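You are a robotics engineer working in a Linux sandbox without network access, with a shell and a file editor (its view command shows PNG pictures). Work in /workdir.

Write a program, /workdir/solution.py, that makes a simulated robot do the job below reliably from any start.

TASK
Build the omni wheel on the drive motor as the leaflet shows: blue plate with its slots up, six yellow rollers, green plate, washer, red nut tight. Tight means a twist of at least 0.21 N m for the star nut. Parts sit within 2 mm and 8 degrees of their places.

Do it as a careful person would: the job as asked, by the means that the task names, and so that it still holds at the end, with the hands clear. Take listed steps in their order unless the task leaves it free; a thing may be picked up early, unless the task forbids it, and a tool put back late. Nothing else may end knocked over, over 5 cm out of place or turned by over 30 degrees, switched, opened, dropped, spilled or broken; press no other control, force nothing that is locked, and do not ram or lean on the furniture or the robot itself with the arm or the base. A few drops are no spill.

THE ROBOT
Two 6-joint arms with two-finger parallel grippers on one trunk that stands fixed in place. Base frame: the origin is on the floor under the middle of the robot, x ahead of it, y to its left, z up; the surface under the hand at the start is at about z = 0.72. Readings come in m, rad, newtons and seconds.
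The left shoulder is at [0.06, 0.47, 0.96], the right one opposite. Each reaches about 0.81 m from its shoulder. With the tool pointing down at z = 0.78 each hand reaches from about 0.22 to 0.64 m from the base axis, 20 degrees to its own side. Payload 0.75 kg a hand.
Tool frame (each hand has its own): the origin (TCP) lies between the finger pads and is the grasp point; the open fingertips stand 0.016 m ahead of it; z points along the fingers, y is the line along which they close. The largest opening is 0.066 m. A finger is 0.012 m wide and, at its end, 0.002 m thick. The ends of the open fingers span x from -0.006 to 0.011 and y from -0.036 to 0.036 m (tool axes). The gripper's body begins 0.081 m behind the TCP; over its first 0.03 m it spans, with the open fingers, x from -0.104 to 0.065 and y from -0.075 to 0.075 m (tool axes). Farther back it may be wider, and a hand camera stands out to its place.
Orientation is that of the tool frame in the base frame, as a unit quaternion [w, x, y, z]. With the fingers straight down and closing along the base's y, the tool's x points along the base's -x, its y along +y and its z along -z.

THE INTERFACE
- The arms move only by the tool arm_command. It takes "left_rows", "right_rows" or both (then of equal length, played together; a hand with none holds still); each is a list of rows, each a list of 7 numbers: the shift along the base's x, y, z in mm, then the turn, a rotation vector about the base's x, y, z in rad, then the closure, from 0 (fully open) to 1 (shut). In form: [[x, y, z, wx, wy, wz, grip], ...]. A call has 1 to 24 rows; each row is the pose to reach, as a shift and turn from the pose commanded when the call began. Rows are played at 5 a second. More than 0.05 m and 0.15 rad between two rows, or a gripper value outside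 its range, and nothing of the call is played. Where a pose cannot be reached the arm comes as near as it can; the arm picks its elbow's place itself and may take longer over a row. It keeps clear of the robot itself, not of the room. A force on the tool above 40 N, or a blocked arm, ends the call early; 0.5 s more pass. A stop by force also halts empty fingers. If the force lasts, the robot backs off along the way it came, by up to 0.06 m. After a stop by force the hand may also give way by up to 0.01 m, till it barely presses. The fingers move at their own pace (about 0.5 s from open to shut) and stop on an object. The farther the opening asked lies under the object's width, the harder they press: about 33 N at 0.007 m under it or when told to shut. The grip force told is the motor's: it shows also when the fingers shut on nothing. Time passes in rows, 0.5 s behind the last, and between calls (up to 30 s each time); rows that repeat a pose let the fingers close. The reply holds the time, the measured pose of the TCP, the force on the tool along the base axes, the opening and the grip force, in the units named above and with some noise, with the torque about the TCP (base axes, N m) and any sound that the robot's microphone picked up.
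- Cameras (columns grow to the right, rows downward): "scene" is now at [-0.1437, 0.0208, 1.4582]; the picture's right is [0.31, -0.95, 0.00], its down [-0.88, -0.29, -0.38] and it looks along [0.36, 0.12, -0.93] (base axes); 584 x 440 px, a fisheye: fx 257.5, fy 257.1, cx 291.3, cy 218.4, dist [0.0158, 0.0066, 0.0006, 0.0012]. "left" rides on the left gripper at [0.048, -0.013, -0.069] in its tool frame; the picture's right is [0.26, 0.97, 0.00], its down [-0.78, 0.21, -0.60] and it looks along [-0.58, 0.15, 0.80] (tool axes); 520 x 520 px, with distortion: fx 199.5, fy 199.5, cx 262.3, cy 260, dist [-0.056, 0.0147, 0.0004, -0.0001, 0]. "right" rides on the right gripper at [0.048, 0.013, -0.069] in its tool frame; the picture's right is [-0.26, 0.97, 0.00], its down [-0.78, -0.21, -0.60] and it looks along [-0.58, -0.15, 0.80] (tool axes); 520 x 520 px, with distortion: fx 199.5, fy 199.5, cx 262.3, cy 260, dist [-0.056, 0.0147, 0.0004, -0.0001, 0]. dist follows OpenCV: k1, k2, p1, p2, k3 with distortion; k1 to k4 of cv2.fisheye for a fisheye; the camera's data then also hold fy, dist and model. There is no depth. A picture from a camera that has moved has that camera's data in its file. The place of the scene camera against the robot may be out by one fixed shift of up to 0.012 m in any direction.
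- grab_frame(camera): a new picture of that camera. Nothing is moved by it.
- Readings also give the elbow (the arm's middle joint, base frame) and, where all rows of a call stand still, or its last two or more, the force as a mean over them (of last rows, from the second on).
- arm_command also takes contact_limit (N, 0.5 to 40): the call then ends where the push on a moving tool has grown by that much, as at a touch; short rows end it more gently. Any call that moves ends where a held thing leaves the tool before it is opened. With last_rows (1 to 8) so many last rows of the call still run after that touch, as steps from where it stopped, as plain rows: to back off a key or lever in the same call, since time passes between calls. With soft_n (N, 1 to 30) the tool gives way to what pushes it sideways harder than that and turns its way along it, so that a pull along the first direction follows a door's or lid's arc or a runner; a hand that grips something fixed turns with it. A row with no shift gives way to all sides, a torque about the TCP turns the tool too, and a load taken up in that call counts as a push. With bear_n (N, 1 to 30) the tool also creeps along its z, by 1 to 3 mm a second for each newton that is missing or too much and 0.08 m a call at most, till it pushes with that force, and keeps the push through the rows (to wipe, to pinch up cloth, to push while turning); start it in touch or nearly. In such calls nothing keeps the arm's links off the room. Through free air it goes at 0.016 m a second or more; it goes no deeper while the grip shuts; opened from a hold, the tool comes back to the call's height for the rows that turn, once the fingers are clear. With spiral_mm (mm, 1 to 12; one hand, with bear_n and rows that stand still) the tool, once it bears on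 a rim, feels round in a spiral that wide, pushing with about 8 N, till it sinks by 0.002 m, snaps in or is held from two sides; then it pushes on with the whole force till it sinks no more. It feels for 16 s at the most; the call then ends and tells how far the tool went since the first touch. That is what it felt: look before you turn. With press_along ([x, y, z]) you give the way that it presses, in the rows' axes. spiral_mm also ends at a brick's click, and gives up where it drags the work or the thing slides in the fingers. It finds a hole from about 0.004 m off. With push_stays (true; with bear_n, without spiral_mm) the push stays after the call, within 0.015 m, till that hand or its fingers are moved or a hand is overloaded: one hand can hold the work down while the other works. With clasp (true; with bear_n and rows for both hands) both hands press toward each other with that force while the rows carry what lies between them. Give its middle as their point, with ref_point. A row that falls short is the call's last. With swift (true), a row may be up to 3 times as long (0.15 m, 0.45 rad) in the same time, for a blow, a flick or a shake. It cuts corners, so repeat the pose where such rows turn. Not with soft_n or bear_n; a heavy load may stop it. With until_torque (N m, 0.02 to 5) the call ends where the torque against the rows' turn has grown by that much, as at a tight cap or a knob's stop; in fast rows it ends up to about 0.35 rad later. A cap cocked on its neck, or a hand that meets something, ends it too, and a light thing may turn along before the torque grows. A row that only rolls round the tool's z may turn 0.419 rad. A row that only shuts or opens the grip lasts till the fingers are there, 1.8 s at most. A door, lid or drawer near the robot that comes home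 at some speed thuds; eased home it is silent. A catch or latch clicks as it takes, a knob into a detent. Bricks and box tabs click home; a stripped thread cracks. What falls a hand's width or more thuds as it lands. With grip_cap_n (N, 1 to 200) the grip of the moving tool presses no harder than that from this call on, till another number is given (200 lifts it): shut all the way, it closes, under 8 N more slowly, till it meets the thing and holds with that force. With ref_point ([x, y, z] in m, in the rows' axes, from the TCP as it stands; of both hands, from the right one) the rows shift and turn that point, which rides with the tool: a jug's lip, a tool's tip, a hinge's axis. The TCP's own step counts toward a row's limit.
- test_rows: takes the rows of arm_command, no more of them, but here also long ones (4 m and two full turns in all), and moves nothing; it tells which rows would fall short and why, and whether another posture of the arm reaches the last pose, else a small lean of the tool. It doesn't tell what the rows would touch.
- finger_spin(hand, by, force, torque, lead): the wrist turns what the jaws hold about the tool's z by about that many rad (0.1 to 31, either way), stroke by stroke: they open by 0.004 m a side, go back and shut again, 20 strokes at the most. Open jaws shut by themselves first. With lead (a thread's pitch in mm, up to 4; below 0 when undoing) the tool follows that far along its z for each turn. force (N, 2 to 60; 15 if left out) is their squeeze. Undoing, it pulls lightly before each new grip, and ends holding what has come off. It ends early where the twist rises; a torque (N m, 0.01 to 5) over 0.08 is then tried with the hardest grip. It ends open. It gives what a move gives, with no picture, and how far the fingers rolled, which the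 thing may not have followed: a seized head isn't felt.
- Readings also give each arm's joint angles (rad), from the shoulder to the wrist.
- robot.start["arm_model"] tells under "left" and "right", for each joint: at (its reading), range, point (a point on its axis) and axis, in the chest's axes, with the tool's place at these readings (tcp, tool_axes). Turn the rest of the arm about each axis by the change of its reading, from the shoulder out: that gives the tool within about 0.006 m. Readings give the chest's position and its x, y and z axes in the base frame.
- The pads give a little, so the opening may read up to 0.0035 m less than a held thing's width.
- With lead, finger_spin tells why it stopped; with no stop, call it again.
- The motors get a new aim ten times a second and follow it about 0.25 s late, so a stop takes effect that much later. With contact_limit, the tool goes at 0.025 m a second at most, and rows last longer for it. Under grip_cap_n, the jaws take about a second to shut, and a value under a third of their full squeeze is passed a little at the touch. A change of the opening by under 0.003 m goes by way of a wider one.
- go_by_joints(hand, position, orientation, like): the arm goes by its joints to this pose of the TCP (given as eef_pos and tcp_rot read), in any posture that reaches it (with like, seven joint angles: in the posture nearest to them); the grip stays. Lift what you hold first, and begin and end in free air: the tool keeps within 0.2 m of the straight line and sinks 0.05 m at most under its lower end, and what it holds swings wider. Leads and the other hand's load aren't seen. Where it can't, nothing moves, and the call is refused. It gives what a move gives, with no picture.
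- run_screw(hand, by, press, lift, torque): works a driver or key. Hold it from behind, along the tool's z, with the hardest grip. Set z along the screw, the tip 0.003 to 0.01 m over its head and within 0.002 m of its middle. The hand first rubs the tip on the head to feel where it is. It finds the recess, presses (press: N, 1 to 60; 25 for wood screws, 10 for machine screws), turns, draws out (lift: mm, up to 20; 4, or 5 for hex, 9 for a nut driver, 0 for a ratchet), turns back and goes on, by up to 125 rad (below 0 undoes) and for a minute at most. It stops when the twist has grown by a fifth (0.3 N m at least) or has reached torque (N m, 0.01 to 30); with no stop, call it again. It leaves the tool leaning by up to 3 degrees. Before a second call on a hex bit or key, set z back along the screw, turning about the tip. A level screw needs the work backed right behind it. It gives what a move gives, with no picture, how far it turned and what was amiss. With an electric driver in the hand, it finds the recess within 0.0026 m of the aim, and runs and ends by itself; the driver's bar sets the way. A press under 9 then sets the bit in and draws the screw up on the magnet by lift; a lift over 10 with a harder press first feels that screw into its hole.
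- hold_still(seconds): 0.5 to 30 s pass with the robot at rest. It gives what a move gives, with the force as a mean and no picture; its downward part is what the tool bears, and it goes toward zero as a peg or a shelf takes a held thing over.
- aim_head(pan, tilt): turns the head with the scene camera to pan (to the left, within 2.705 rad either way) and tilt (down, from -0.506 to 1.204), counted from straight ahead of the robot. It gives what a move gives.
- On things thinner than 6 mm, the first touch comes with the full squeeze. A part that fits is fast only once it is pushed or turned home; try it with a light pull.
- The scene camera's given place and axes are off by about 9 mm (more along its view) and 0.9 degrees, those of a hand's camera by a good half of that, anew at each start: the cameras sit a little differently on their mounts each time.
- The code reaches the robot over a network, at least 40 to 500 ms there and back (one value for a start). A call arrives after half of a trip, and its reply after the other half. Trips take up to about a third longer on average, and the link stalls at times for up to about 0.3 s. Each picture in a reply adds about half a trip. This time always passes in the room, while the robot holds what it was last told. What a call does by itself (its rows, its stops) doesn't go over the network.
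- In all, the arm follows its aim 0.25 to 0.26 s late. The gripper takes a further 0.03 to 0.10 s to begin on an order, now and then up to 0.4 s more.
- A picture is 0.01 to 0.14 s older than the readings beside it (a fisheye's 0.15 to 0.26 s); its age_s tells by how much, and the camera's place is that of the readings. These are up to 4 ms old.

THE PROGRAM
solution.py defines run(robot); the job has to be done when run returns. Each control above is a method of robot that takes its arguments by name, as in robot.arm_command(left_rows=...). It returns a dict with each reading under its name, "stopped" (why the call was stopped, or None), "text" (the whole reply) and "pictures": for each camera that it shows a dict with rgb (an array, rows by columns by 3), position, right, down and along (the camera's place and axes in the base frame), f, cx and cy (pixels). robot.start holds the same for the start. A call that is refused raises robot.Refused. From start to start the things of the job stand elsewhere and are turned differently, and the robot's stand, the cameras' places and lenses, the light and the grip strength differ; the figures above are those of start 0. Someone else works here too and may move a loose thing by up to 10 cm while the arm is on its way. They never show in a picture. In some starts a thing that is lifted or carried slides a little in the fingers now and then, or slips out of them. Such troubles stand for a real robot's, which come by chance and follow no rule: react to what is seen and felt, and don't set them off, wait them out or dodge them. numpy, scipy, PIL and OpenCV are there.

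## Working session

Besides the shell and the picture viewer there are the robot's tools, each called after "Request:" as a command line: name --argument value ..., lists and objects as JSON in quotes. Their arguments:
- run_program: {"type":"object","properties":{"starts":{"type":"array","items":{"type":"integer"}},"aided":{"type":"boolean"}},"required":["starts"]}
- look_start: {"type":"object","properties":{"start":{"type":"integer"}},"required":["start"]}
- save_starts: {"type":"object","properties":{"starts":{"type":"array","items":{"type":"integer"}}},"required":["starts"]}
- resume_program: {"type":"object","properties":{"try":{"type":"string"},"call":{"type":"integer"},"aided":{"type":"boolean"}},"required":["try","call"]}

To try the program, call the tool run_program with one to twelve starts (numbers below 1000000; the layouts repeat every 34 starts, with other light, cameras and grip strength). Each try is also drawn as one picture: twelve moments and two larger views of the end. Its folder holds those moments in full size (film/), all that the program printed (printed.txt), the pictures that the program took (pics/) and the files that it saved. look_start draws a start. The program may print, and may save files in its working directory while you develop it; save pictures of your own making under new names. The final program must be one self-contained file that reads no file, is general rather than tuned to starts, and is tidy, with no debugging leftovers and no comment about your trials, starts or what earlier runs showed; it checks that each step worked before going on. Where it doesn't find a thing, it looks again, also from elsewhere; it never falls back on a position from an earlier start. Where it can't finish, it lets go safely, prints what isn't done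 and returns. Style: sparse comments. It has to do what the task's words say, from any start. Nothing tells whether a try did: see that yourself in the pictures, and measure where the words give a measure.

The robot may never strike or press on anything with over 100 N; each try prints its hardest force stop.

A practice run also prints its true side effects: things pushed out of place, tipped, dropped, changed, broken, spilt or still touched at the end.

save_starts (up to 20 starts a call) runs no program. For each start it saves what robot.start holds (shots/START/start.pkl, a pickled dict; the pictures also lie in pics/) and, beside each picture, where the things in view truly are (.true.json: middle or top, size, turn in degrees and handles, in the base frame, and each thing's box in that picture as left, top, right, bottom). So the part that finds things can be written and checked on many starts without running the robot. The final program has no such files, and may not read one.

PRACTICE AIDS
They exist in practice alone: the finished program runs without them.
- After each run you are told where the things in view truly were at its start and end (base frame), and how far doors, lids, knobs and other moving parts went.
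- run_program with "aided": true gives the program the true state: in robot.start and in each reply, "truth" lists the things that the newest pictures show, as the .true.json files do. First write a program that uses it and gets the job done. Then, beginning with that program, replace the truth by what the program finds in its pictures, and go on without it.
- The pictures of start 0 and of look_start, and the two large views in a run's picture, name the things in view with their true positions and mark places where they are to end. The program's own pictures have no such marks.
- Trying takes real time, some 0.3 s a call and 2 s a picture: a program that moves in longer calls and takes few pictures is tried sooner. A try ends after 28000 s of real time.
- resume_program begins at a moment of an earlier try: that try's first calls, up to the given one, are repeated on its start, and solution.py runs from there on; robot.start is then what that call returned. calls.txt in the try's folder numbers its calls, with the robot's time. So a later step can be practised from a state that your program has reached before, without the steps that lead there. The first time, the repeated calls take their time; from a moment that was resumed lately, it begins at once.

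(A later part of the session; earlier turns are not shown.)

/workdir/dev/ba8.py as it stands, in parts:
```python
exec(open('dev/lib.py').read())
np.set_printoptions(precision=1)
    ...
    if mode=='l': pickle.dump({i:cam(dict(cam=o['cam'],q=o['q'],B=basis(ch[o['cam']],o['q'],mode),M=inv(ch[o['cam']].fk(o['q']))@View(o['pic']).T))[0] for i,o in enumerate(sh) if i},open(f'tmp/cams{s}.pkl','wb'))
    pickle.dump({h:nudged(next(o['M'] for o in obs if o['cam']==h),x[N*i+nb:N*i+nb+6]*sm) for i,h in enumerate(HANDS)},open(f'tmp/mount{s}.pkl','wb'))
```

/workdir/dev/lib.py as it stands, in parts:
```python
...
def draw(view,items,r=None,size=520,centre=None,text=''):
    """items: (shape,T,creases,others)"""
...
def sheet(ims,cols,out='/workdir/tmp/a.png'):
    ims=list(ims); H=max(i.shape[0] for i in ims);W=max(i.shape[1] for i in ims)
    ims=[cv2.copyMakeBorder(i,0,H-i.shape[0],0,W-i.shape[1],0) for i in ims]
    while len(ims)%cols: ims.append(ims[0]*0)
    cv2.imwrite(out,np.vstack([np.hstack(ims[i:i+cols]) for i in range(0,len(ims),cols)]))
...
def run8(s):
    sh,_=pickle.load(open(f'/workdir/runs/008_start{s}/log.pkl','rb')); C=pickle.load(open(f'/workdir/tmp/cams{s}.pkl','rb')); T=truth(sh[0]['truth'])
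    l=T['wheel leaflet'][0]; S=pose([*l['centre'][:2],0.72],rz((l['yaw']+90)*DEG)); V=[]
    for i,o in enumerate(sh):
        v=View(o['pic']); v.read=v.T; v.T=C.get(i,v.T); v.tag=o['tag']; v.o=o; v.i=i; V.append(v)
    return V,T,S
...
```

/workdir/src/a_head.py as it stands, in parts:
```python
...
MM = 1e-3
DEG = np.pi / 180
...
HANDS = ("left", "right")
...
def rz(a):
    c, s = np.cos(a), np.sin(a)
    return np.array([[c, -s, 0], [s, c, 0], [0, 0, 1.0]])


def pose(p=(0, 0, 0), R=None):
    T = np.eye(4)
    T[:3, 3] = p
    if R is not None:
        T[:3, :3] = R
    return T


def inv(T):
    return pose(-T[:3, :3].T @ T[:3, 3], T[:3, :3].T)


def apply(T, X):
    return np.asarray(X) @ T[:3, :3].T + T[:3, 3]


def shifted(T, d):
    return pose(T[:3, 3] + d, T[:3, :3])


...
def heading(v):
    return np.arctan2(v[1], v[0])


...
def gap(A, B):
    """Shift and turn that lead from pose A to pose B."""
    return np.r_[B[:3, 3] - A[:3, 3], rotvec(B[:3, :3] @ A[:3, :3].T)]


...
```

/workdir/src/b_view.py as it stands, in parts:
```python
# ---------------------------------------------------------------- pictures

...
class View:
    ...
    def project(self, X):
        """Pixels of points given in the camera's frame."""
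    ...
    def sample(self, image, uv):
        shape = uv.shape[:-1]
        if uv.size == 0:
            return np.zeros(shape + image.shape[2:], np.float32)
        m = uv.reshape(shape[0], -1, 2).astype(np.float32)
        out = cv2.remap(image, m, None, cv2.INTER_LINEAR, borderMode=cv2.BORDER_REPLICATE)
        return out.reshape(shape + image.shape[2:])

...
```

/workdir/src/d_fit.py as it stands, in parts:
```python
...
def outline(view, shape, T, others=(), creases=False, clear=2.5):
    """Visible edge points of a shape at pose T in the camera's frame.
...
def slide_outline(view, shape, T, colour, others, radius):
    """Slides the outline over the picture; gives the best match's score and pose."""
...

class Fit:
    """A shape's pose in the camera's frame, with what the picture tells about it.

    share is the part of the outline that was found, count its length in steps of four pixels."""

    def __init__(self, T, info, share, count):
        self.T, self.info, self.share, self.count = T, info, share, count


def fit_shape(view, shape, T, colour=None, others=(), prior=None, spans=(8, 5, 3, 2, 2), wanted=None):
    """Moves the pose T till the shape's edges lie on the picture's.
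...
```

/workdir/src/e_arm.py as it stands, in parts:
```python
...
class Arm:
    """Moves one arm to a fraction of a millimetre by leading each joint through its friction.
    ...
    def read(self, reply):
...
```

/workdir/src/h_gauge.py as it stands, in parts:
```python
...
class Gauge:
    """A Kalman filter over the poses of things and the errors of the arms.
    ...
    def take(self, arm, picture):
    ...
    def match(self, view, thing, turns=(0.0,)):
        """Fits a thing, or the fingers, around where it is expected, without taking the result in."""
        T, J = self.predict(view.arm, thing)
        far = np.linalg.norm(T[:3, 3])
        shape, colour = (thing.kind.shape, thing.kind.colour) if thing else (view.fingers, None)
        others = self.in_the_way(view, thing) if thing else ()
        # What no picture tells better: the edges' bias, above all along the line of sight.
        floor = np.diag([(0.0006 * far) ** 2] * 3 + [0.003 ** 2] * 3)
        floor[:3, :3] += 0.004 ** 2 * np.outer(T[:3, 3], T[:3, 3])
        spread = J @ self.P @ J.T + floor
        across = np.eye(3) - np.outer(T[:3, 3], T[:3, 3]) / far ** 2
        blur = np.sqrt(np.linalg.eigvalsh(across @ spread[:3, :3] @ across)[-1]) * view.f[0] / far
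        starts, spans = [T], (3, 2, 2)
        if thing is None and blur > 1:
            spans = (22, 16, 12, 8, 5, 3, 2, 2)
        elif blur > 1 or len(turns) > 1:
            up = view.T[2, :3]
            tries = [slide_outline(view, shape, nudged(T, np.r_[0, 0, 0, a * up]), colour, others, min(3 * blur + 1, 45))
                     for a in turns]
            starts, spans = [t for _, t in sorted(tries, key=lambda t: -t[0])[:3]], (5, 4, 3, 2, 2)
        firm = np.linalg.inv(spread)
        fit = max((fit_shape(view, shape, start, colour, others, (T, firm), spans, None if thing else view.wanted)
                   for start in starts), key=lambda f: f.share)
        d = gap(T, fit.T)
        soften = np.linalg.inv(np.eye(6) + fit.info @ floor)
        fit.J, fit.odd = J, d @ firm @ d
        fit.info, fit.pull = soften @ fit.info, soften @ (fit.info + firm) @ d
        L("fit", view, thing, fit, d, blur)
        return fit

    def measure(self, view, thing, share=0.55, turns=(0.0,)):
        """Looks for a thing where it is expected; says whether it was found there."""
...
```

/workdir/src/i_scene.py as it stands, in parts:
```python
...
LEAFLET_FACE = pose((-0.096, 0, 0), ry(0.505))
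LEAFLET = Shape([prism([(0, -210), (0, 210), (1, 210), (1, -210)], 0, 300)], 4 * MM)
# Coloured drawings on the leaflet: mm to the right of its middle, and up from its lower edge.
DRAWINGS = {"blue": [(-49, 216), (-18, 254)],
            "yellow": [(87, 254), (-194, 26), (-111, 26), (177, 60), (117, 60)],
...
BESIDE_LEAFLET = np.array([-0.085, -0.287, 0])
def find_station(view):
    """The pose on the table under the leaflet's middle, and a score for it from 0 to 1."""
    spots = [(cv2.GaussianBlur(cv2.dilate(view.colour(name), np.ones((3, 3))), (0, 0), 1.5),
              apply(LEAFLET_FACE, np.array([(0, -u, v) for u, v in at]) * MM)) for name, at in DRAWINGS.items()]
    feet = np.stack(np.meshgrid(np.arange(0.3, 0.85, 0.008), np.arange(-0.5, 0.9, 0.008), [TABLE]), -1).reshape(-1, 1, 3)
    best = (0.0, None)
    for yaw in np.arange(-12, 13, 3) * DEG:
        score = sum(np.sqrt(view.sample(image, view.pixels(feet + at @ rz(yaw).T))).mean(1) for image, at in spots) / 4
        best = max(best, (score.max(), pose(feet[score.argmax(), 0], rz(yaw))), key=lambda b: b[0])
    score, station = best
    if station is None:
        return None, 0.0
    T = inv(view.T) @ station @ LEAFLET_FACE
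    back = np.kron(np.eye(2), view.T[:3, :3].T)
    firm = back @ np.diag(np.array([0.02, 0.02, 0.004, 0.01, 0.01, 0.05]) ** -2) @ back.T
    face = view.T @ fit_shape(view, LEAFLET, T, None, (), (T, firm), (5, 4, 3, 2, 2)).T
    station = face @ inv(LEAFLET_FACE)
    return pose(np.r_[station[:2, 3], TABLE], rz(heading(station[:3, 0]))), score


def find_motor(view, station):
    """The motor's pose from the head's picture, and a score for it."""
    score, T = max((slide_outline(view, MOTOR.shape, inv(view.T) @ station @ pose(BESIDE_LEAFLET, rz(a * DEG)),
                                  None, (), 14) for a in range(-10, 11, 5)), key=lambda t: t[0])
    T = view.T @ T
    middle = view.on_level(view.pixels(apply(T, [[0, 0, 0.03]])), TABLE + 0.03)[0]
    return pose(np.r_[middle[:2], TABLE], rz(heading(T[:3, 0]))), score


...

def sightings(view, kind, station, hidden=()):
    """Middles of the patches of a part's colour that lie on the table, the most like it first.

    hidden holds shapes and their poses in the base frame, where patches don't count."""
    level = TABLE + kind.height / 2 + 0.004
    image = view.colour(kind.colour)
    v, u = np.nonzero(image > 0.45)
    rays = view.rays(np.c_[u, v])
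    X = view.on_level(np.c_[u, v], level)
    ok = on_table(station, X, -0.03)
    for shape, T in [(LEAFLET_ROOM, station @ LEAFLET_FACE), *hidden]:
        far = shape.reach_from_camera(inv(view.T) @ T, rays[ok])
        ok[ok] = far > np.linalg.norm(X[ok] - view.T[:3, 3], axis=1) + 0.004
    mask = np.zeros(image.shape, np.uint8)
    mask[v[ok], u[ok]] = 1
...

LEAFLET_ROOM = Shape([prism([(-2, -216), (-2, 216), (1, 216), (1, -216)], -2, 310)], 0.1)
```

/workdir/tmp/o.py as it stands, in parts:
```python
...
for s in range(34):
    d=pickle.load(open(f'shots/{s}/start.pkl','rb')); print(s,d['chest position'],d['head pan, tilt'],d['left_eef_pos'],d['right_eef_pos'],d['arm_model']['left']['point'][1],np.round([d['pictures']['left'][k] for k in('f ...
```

```bash
cd /workdir; python3 - <<'E'
s=open('src/i_scene.py').read()
a=s.index('    T = inv(view.T) @ station @ LEAFLET_FACE'); b=s.index('def find_motor')
s=s[:a]+'''    T = inv(view.T) @ station @ LEAFLET_FACE
    back = np.kron(np.eye(2), view.T[:3, :3].T)
    firm = back @ np.diag(np.array([0.03, 0.02, 0.02, 0.012, 0.012, 0.05]) ** -2) @ back.T
    station = view.T @ fit_shape(view, LEAFLET, T, None, (), (T, firm), (5, 4, 3, 2, 2)).T @ inv(LEAFLET_FACE)
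    return pose(station[:3, 3], rz(heading(station[:3, 0]))), score


'''+s[b:]
s=s.replace('''    score, T = max((slide_outline(view, MOTOR.shape, inv(view.T) @ station @ pose(BESIDE_LEAFLET, rz(a * DEG)),
                                  None, (), 14) for a in range(-10, 11, 5)), key=lambda t: t[0])
    T = view.T @ T
''','''    score, T = max((slide_outline(view, MOTOR.shape, inv(view.T) @ station @ pose(BESIDE_LEAFLET, rz(a * DEG)),
                                  None, (), 14) for a in range(-8, 9, 4)), key=lambda t: t[0])
    T = view.T @ T
''')
s=s.replace("def sightings(view, kind, station, hidden=()):","def sightings(view, kind, station, hidden=(), strength=0.45):").replace("image > 0.45","image > strength")
a=s.index('LEAFLET_ROOM = Shape'); line=s[a:].strip(); s=s[:a]
s=s.replace('# Coloured drawings',line+'\n# Coloured drawings')
open('src/i_scene.py','w').write(s)
E
cat > tmp/t.py <<'E'
exec(open('dev/lib.py').read())
F=[]
def L(*a): F.append(a)
np.set_printoptions(precision=1)
class R: pass
bad=[]
for s in list(range(34)):
    r=R(); r.start=pickle.load(open(f'shots/{s}/start.pkl','rb')); arms=[Arm(r,h) for h in HANDS]; g=Gauge(arms); o=[]
    for a in arms:
        t0=time.time(); v=g.take(a,r.start['pictures'][a.name]); ok=g.measure(v,None); f=F[-1][3]; i=18*arms.index(a)
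        o.append(f"{ok:d} {f.share:.2f} {f.odd:.0f}")
        if f.share<0.8: bad.append(draw(v,[(v.fingers,f.T)],r=200,centre=(260,260),size=300))
    print(s,*o,end=' | ')
print(np.sqrt(np.diag(g.P))[i+6:i+12]*1e3,time.time()-t0)
for s in(5,7,20,28):
    sh,_=pickle.load(open(f'runs/008_start{s}/log.pkl','rb')); r=R(); r.start=pickle.load(open(f'shots/{s}/start.pkl','rb')); arms=[Arm(r,h) for h in HANDS]; g=Gauge(arms); m=pickle.load(open(f'tmp/mount{s}.pkl','rb'))
    for o in sh[1:]:
        if o['tag']=='fing' and o['opening']>0.015:
            a=arms[HANDS.index(o['cam'])]; a.opening=o['opening']; v=g.take(a,o['pic']); ok=g.measure(v,None); i=18*arms.index(a)
            if s==20: print(s,a.name,ok,round(F[-1][3].share,2),gap(m[a.name],g.lens[a.name])*1e3,np.sqrt(np.diag(g.P))[i+6:i+12]*1e3)
if bad: sheet(bad[:10],5)
E
python3 tmp/t.py
```

```text
0 0 0.37 1 1 0.98 1 | 1 1 0.89 12 1 1.00 2 | 2 1 0.98 2 1 1.00 8 | 3 0 0.43 1 1 1.00 2 | 4 1 0.99 2 1 1.00 2 | 5 1 0.67 3 1 0.78 2 | 6 1 0.57 2 1 0.99 1 | 7 1 0.99 4 1 0.77 1 | 8 1 0.76 3 1 0.97 4 | 9 1 0.96 2 1 1.00 2 | 10 0 0.38 2 0 0.31 1 | 11 1 0.59 2 1 0.99 2 | 12 1 0.88 10 1 0.80 1 | 13 1 0.75 3 1 0.99 0 | 14 1 0.92 8 1 1.00 3 | 15 0 0.55 7 1 0.99 3 | 16 1 1.00 7 1 1.00 3 | 17 1 0.83 6 1 0.98 4 | 18 1 0.60 0 1 0.99 1 | 19 1 1.00 7 0 0.52 3 | 20 0 0.34 2 0 0.46 1 | 21 1 0.97 2 1 0.98 1 | 22 1 0.98 4 1 0.99 8 | 23 0 0.43 2 1 1.00 3 | 24 1 0.99 4 1 0.99 2 | 25 1 0.89 11 1 1.00 1 | 26 1 0.98 4 1 0.80 4 | 27 1 0.95 2 1 0.70 2 | 28 1 1.00 4 1 0.56 1 | 29 1 0.64 3 1 0.98 2 | 30 1 1.00 5 1 1.00 3 | 31 1 0.70 1 1 0.98 5 | 32 1 0.69 1 1 1.00 0 | 33 0 0.52 3 1 1.00 3 | [0.3 0.3 0.4 3.4 3.8 3.2] 0.14755535125732422
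20 right True 1.0 [ 0.4 -0.8 -1.7  1.8  0.8  0.3] [0.3 0.3 0.4 3.3 3.7 3.2]
20 right True 0.96 [ 0.3 -0.8 -1.4  2.   1.   0.6] [0.2 0.3 0.3 2.5 2.9 2.6]
20 right True 0.98 [ 0.5 -0.7 -1.5  1.9  0.4  1.2] [0.2 0.2 0.2 2.1 2.5 2.3]
20 right True 1.0 [ 0.4 -0.7 -1.5  1.9  0.6  1.4] [0.2 0.2 0.2 1.9 2.3 2.2]
20 left False 0.19 [11.8 -3.9 -0.3 -8.9  3.2  4.2] [5. 5. 5. 7. 7. 7.]
20 left False 0.39 [11.8 -3.9 -0.3 -8.9  3.2  4.2] [5. 5. 5. 7. 7. 7.]
20 left False 0.43 [11.8 -3.9 -0.3 -8.9  3.2  4.2] [5. 5. 5. 7. 7. 7.]
```

```bash
cd /workdir; python3 - <<'E'
s=open('src/d_fit.py').read()
s=s.replace('''class Fit:''','''def shift_dark_shape(view, shape, T, wanted):
    """Shifts a dark shape in space till it is darker just inside its outline than just outside."""
    idx, _, normal = outline(view, shape, T)
    idx, normal = idx[wanted[idx]][::2], normal[wanted[idx]][::2]
    light = cv2.GaussianBlur(np.log(view.rgb.mean(-1) + 10), (0, 0), 1.0)
    for step, count in ((2 * MM, 8), (0.6 * MM, 3)):
        shifts = (np.mgrid[(slice(-count, count + 1),) * 3].reshape(3, -1).T * step)[:, None]
        uv = view.project(apply(T, shape.points[idx]) + shifts)
        rise = view.sample(light, uv + 2500 * step * normal) - view.sample(light, uv - 2500 * step * normal)
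        T = shifted(T, shifts[np.clip(rise, -0.4, 0.4).mean(1).argmax(), 0])
    return T


class Fit:''')
open('src/d_fit.py','w').write(s)
s=open('src/h_gauge.py').read()
s=s.replace("            spans = (22, 16, 12, 8, 5, 3, 2, 2)\n","            starts, spans = [shift_dark_shape(view, shape, T, view.wanted)], (5, 4, 3, 2, 2)\n")
open('src/h_gauge.py','w').write(s)
E
python3 tmp/t.py
```

```text
0 1 0.98 5 1 0.98 1 | 1 1 0.99 2 1 1.00 2 | 2 1 0.98 2 1 1.00 8 | 3 1 0.97 11 1 1.00 2 | 4 1 0.99 2 1 1.00 2 | 5 1 0.97 4 1 1.00 2 | 6 1 0.99 10 1 0.99 1 | 7 1 0.99 4 1 0.99 4 | 8 1 0.99 4 1 0.97 4 | 9 1 0.97 2 1 1.00 2 | 10 1 0.89 17 1 0.90 13 | 11 1 0.99 6 1 0.99 2 | 12 1 0.99 3 1 0.97 9 | 13 1 0.99 2 1 0.99 0 | 14 1 0.92 8 1 1.00 3 | 15 1 0.98 7 1 0.99 3 | 16 1 1.00 7 1 1.00 3 | 17 1 0.96 3 1 0.98 4 | 18 1 0.97 4 1 0.99 1 | 19 1 0.89 17 1 0.77 8 | 20 1 0.96 6 1 0.99 2 | 21 1 0.97 2 1 0.98 1 | 22 1 0.98 4 1 0.99 8 | 23 1 0.98 4 1 1.00 3 | 24 1 0.99 5 1 0.99 2 | 25 1 0.96 5 1 1.00 1 | 26 1 0.74 10 1 1.00 7 | 27 1 0.95 2 1 1.00 4 | 28 1 0.99 4 1 0.99 9 | 29 1 0.99 5 1 0.98 2 | 30 1 1.00 5 1 1.00 3 | 31 1 1.00 5 1 0.98 5 | 32 1 0.96 3 1 1.00 0 | 33 1 0.97 4 1 1.00 3 | [0.3 0.3 0.4 3.4 3.8 3.2] 0.16885042190551758
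20 right True 1.0 [ 0.4 -0.8 -1.7  1.8  0.8  0.3] [0.3 0.3 0.4 3.3 3.7 3.2]
20 right True 0.96 [ 0.3 -0.8 -1.4  2.   1.   0.6] [0.2 0.3 0.3 2.5 2.9 2.6]
20 right True 0.98 [ 0.5 -0.7 -1.5  1.9  0.4  1.2] [0.2 0.2 0.2 2.1 2.5 2.3]
20 right True 1.0 [ 0.4 -0.7 -1.5  1.9  0.6  1.4] [0.2 0.2 0.2 1.9 2.3 2.2]
20 left True 0.97 [ 0.9 -0.3 -0.3 -1.2 -1.8 10.1] [0.3 0.3 0.4 3.2 3.5 3. ]
20 left True 0.99 [ 0.8 -0.3 -0.2 -0.8 -1.4 10.3] [0.2 0.2 0.3 2.4 2.8 2.3]
20 left True 0.97 [ 0.7 -0.2 -0.1 -0.6 -1.   9.9] [0.2 0.2 0.2 2.1 2.5 2.1]
```

```bash
cd /workdir; ls; ls src dev; wc -l src/*.py
```

```text
__pycache__
dev
pics
runs
shots
solution.py
src
start0
tmp
dev:
ba8.py
cam.py
close.py
exp008.py
fake.py
lib.py
mk.sh
parts.py
xl.py
xlib.py

src:
a_head.py
b_view.py
c_shape.py
d_fit.py
e_arm.py
f_parts.py
g_room.py
h_gauge.py
i_scene.py
   82 src/a_head.py
  107 src/b_view.py
   87 src/c_shape.py
  150 src/d_fit.py
  230 src/e_arm.py
   66 src/f_parts.py
  103 src/g_room.py
  155 src/h_gauge.py
   77 src/i_scene.py
 1057 total
```

```bash
cd /workdir; cat src/a_head.py src/b_view.py src/c_shape.py
```

```text
"""Builds the omni wheel on the drive motor: blue plate, six rollers, green plate, washer, nut."""
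import copy

import cv2
import numpy as np
from scipy import ndimage
from scipy.spatial import ConvexHull
from scipy.spatial.transform import Rotation

MM = 1e-3
DEG = np.pi / 180
SIXTH = np.pi / 3
UP = np.array([0.0, 0.0, 1.0])
HANDS = ("left", "right")
TABLE = 0.72


# ---------------------------------------------------------------- rigid motions

def rot(v):
    return Rotation.from_rotvec(v).as_matrix()


def rotvec(R):
    return Rotation.from_matrix(R).as_rotvec()


def rz(a):
    c, s = np.cos(a), np.sin(a)
    return np.array([[c, -s, 0], [s, c, 0], [0, 0, 1.0]])


def pose(p=(0, 0, 0), R=None):
    T = np.eye(4)
    T[:3, 3] = p
    if R is not None:
        T[:3, :3] = R
    return T


def inv(T):
    return pose(-T[:3, :3].T @ T[:3, 3], T[:3, :3].T)


def apply(T, X):
    return np.asarray(X) @ T[:3, :3].T + T[:3, 3]


def shifted(T, d):
    return pose(T[:3, 3] + d, T[:3, :3])


def unit(v):
    return v / np.maximum(np.linalg.norm(v, axis=-1, keepdims=True), 1e-12)


def wrap(a, period=2 * np.pi):
    return (a + period / 2) % period - period / 2


def heading(v):
    return np.arctan2(v[1], v[0])


def flat(a):
    return np.array([np.cos(a), np.sin(a), 0.0])


def gap(A, B):
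    """Shift and turn that lead from pose A to pose B."""
    return np.r_[B[:3, 3] - A[:3, 3], rotvec(B[:3, :3] @ A[:3, :3].T)]


def nudged(T, d):
    return pose(T[:3, 3] + d[:3], rot(d[3:]) @ T[:3, :3])


def turn_between(a, b):
    axis = np.cross(a, b)
    return rot(unit(axis) * np.arctan2(np.linalg.norm(axis), a @ b))


# ---------------------------------------------------------------- pictures

# Hue and its half width in degrees, and the saturation at which a pixel begins to count and counts in full.
HUES = {"blue": (216, 18, 0.22, 0.38), "green": (142, 26, 0.15, 0.30),
        "red": (350, 22, 0.20, 0.38), "yellow": (51, 20, 0.42, 0.58)}


class View:
    """One picture with its lens; T is the camera's pose."""

    def __init__(self, pic):
        self.rgb = np.asarray(pic["rgb"], np.float32)
        u, _, v = np.linalg.svd(np.array([pic["right"], pic["down"], pic["along"]], float).T)
        self.T = pose(pic["position"], u @ v)
        self.f = np.array([pic["f"], pic.get("fy", pic["f"])])
        self.c = np.array([pic["cx"], pic["cy"]])
        self.k = np.r_[pic.get("dist", []), np.zeros(5)]
        self.fisheye = pic.get("model") == "fisheye"
        self.size = np.array(self.rgb.shape[1::-1])
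        self.maps = {}

    def _bend(self, r2):
        k = self.k
        if self.fisheye:
            return 1 + r2 * (k[0] + r2 * (k[1] + r2 * (k[2] + r2 * k[3])))
        return 1 + r2 * (k[0] + r2 * (k[1] + r2 * k[4]))

    def _skew(self, a):
        x, y, k = a[..., 0], a[..., 1], self.k
        r2 = x * x + y * y
        return np.stack([2 * k[2] * x * y + k[3] * (r2 + 2 * x * x),
                         k[2] * (r2 + 2 * y * y) + 2 * k[3] * x * y], -1)

    def project(self, X):
        """Pixels of points given in the camera's frame."""
        if self.fisheye:
            r = np.maximum(np.hypot(X[..., 0], X[..., 1]), 1e-9)
            t = np.arctan2(r, X[..., 2])
            a = X[..., :2] * (t * self._bend(t * t) / r)[..., None]
        else:
            a = np.clip(X[..., :2] / np.maximum(X[..., 2:], 1e-4), -4, 4)
            a = a * self._bend((a * a).sum(-1))[..., None] + self._skew(a)
        return a * self.f + self.c

    def rays(self, uv):
        d = (np.asarray(uv, float) - self.c) / self.f
        a = d
        for _ in range(12):
            a = (d if self.fisheye else d - self._skew(a)) / self._bend((a * a).sum(-1))[..., None]
        if self.fisheye:
            t = np.maximum(np.linalg.norm(a, axis=-1, keepdims=True), 1e-9)
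            return np.concatenate([a * np.sin(t) / t, np.cos(t)], -1)
        return unit(np.concatenate([a, np.ones_like(a[..., :1])], -1))

    def pixels(self, X):
        return self.project(apply(inv(self.T), X))

    def on_level(self, uv, z):
        r = self.rays(uv) @ self.T[:3, :3].T
        return self.T[:3, 3] + r * ((z - self.T[2, 3]) / np.minimum(r[..., 2], -1e-3))[..., None]

    def inside(self, uv, margin=3):
        return ((uv > margin) & (uv < self.size - 1 - margin)).all(-1)

    def sample(self, image, uv):
        shape = uv.shape[:-1]
        if uv.size == 0:
            return np.zeros(shape + image.shape[2:], np.float32)
        m = uv.reshape(shape[0], -1, 2).astype(np.float32)
        out = cv2.remap(image, m, None, cv2.INTER_LINEAR, borderMode=cv2.BORDER_REPLICATE)
        return out.reshape(shape + image.shape[2:])

    def colour(self, name):
        """How much each pixel looks like the plastic of that colour, 0 to 1."""
        if name not in self.maps:
            rgb = cv2.GaussianBlur(self.balanced(), (0, 0), 0.6)
            middle, width, pale, full = HUES[name]
            off = wrap(cv2.cvtColor(rgb, cv2.COLOR_RGB2HSV)[..., 0] - middle, 360)
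            strength = (rgb.max(-1) - rgb.min(-1)) / (rgb.max(-1) + 12)
            if name == "yellow":
                # Wood is more orange and paler.
                strength = strength + 0.012 * np.minimum(off + 11, 15)
            self.maps[name] = (ramp(np.abs(off), width + 8, width) * ramp(strength, pale, full)).astype(np.float32)
        return self.maps[name]

    def slopes(self):
        """Gradients of the brightness, relative to it."""
        if "slopes" not in self.maps:
            grey = cv2.GaussianBlur(np.log(self.rgb.mean(-1) + 30), (0, 0), 0.9)
            self.maps["slopes"] = np.dstack(np.gradient(grey)[::-1])
        return self.maps["slopes"]

    def balanced(self):
        """The picture with the colour cast taken out, going by its greyish parts."""
        if "balanced" not in self.maps:
            px = self.rgb[::4, ::4].reshape(-1, 3)
            top, low = px.max(1), px.min(1)
            grey = px[(top > 50) & (top < 245) & (top - low < 0.33 * top)]
            cast = np.median(grey / grey.mean(1, keepdims=True), 0) if len(grey) > 200 else np.ones(3)
            self.maps["balanced"] = self.rgb / cast.astype(np.float32)
        return self.maps["balanced"]


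def ramp(v, zero, one):
    return np.clip((v - zero) / (one - zero), 0, 1)


# ---------------------------------------------------------------- shapes

class Shape:
    """A union of convex pieces, with points strewn along their edges."""

    def __init__(self, pieces, spacing=0.8 * MM):
        planes, self.starts, rows = [], [], []
        for index, corners in enumerate(pieces):
            hull = ConvexHull(corners)
            self.starts.append(sum(map(len, planes)))
            planes.append(hull.equations[np.unique(hull.equations.round(6), axis=0, return_index=True)[1]])
            for i, (tri, near) in enumerate(zip(hull.simplices, hull.neighbors)):
                for k, j in enumerate(near):
                    n1, n2 = hull.equations[i, :3], hull.equations[j, :3]
                    if j < i or n1 @ n2 > 1 - 1e-7:
                        continue
                    a, b = corners[np.delete(tri, k)]
                    length = np.linalg.norm(b - a)
                    count = max(1, round(length / spacing))
                    for s in (np.arange(count) + 0.5) / count:
                        rows.append(np.r_[a + s * (b - a), (b - a) / length, n1, n2, length / count, index])
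        self.planes = np.vstack(planes).astype(np.float32)
        rows = np.array(rows)
        for a, b in ((1, 1), (1, -0.3), (-0.3, 1)):
            rows = rows[self.depth(rows[:, :3] + 0.1 * MM * (a * rows[:, 6:9] + b * rows[:, 9:12])) > 0.005 * MM]
        self.points, self.tangents, self.n1, self.n2 = (rows[:, i:i + 3] for i in (0, 3, 6, 9))
        self.lengths, self.piece = rows[:, 12], rows[:, 13].astype(int)
        self.corners = np.vstack(pieces)

    def depth(self, X):
        """Roughly how far points lie outside the shape."""
        d = X @ self.planes[:, :3].T + self.planes[:, 3]
        return np.maximum.reduceat(d, self.starts, axis=1).min(1)

    def reach(self, eye, directions):
        """Length of each ray up to the shape, infinite where it misses."""
        slope = directions.astype(np.float32) @ self.planes[:, :3].T
        slope[slope == 0] = 1e-12
        t = -(self.planes[:, :3] @ eye + self.planes[:, 3]).astype(np.float32) / slope
        enter = np.maximum.reduceat(np.where(slope < 0, t, 0), self.starts, axis=1)
        leave = np.minimum.reduceat(np.where(slope > 0, t, np.inf), self.starts, axis=1)
        return np.where(enter < leave, enter, np.inf).min(1)

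    def reach_from_camera(self, T, rays):
        return self.reach(inv(T)[:3, 3], rays @ T[:3, :3])


def prism(outline, z0, z1):
    outline = np.asarray(outline, float)
    return np.vstack([np.c_[outline, np.full(len(outline), z)] for z in (z0, z1)]) * MM


def ring(radius, n, phase=0.0):
    a = phase + 2 * np.pi * np.arange(n) / n
    return radius * np.c_[np.cos(a), np.sin(a)]


def square(half):
    return ring(half * np.sqrt(2), 4, np.pi / 4)


def hexagon(apothem, phase=0.0):
    return ring(apothem / np.cos(SIXTH / 2), 6, phase)


def lathe(profile, n=32):
    """A convex body of revolution from (radius, height) pairs in mm."""
    return np.vstack([np.c_[ring(r, n), np.full(n, z)] for r, z in profile]) * MM


def sixfold(pieces):
    return [p @ rz(k * SIXTH).T for k in range(6) for p in pieces]


def hex_sector(inner, outer, z0, z1):
    t = np.tan(SIXTH / 2)
    return prism([(inner, -inner * t), (inner, inner * t), (outer, outer * t), (outer, -outer * t)], z0, z1)


def post(core, half, rim, z0, z1):
    """The wedge between two roller pockets."""
    first = np.arcsin(half / rim)
    arc = [rim * flat(a)[:2] for a in np.linspace(first, SIXTH - first, 5)]
    foot = np.array([core, half, 0])
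    return prism(arc + [foot[:2], (rz(SIXTH) @ (foot * [1, -1, 1]))[:2]], z0, z1)
```

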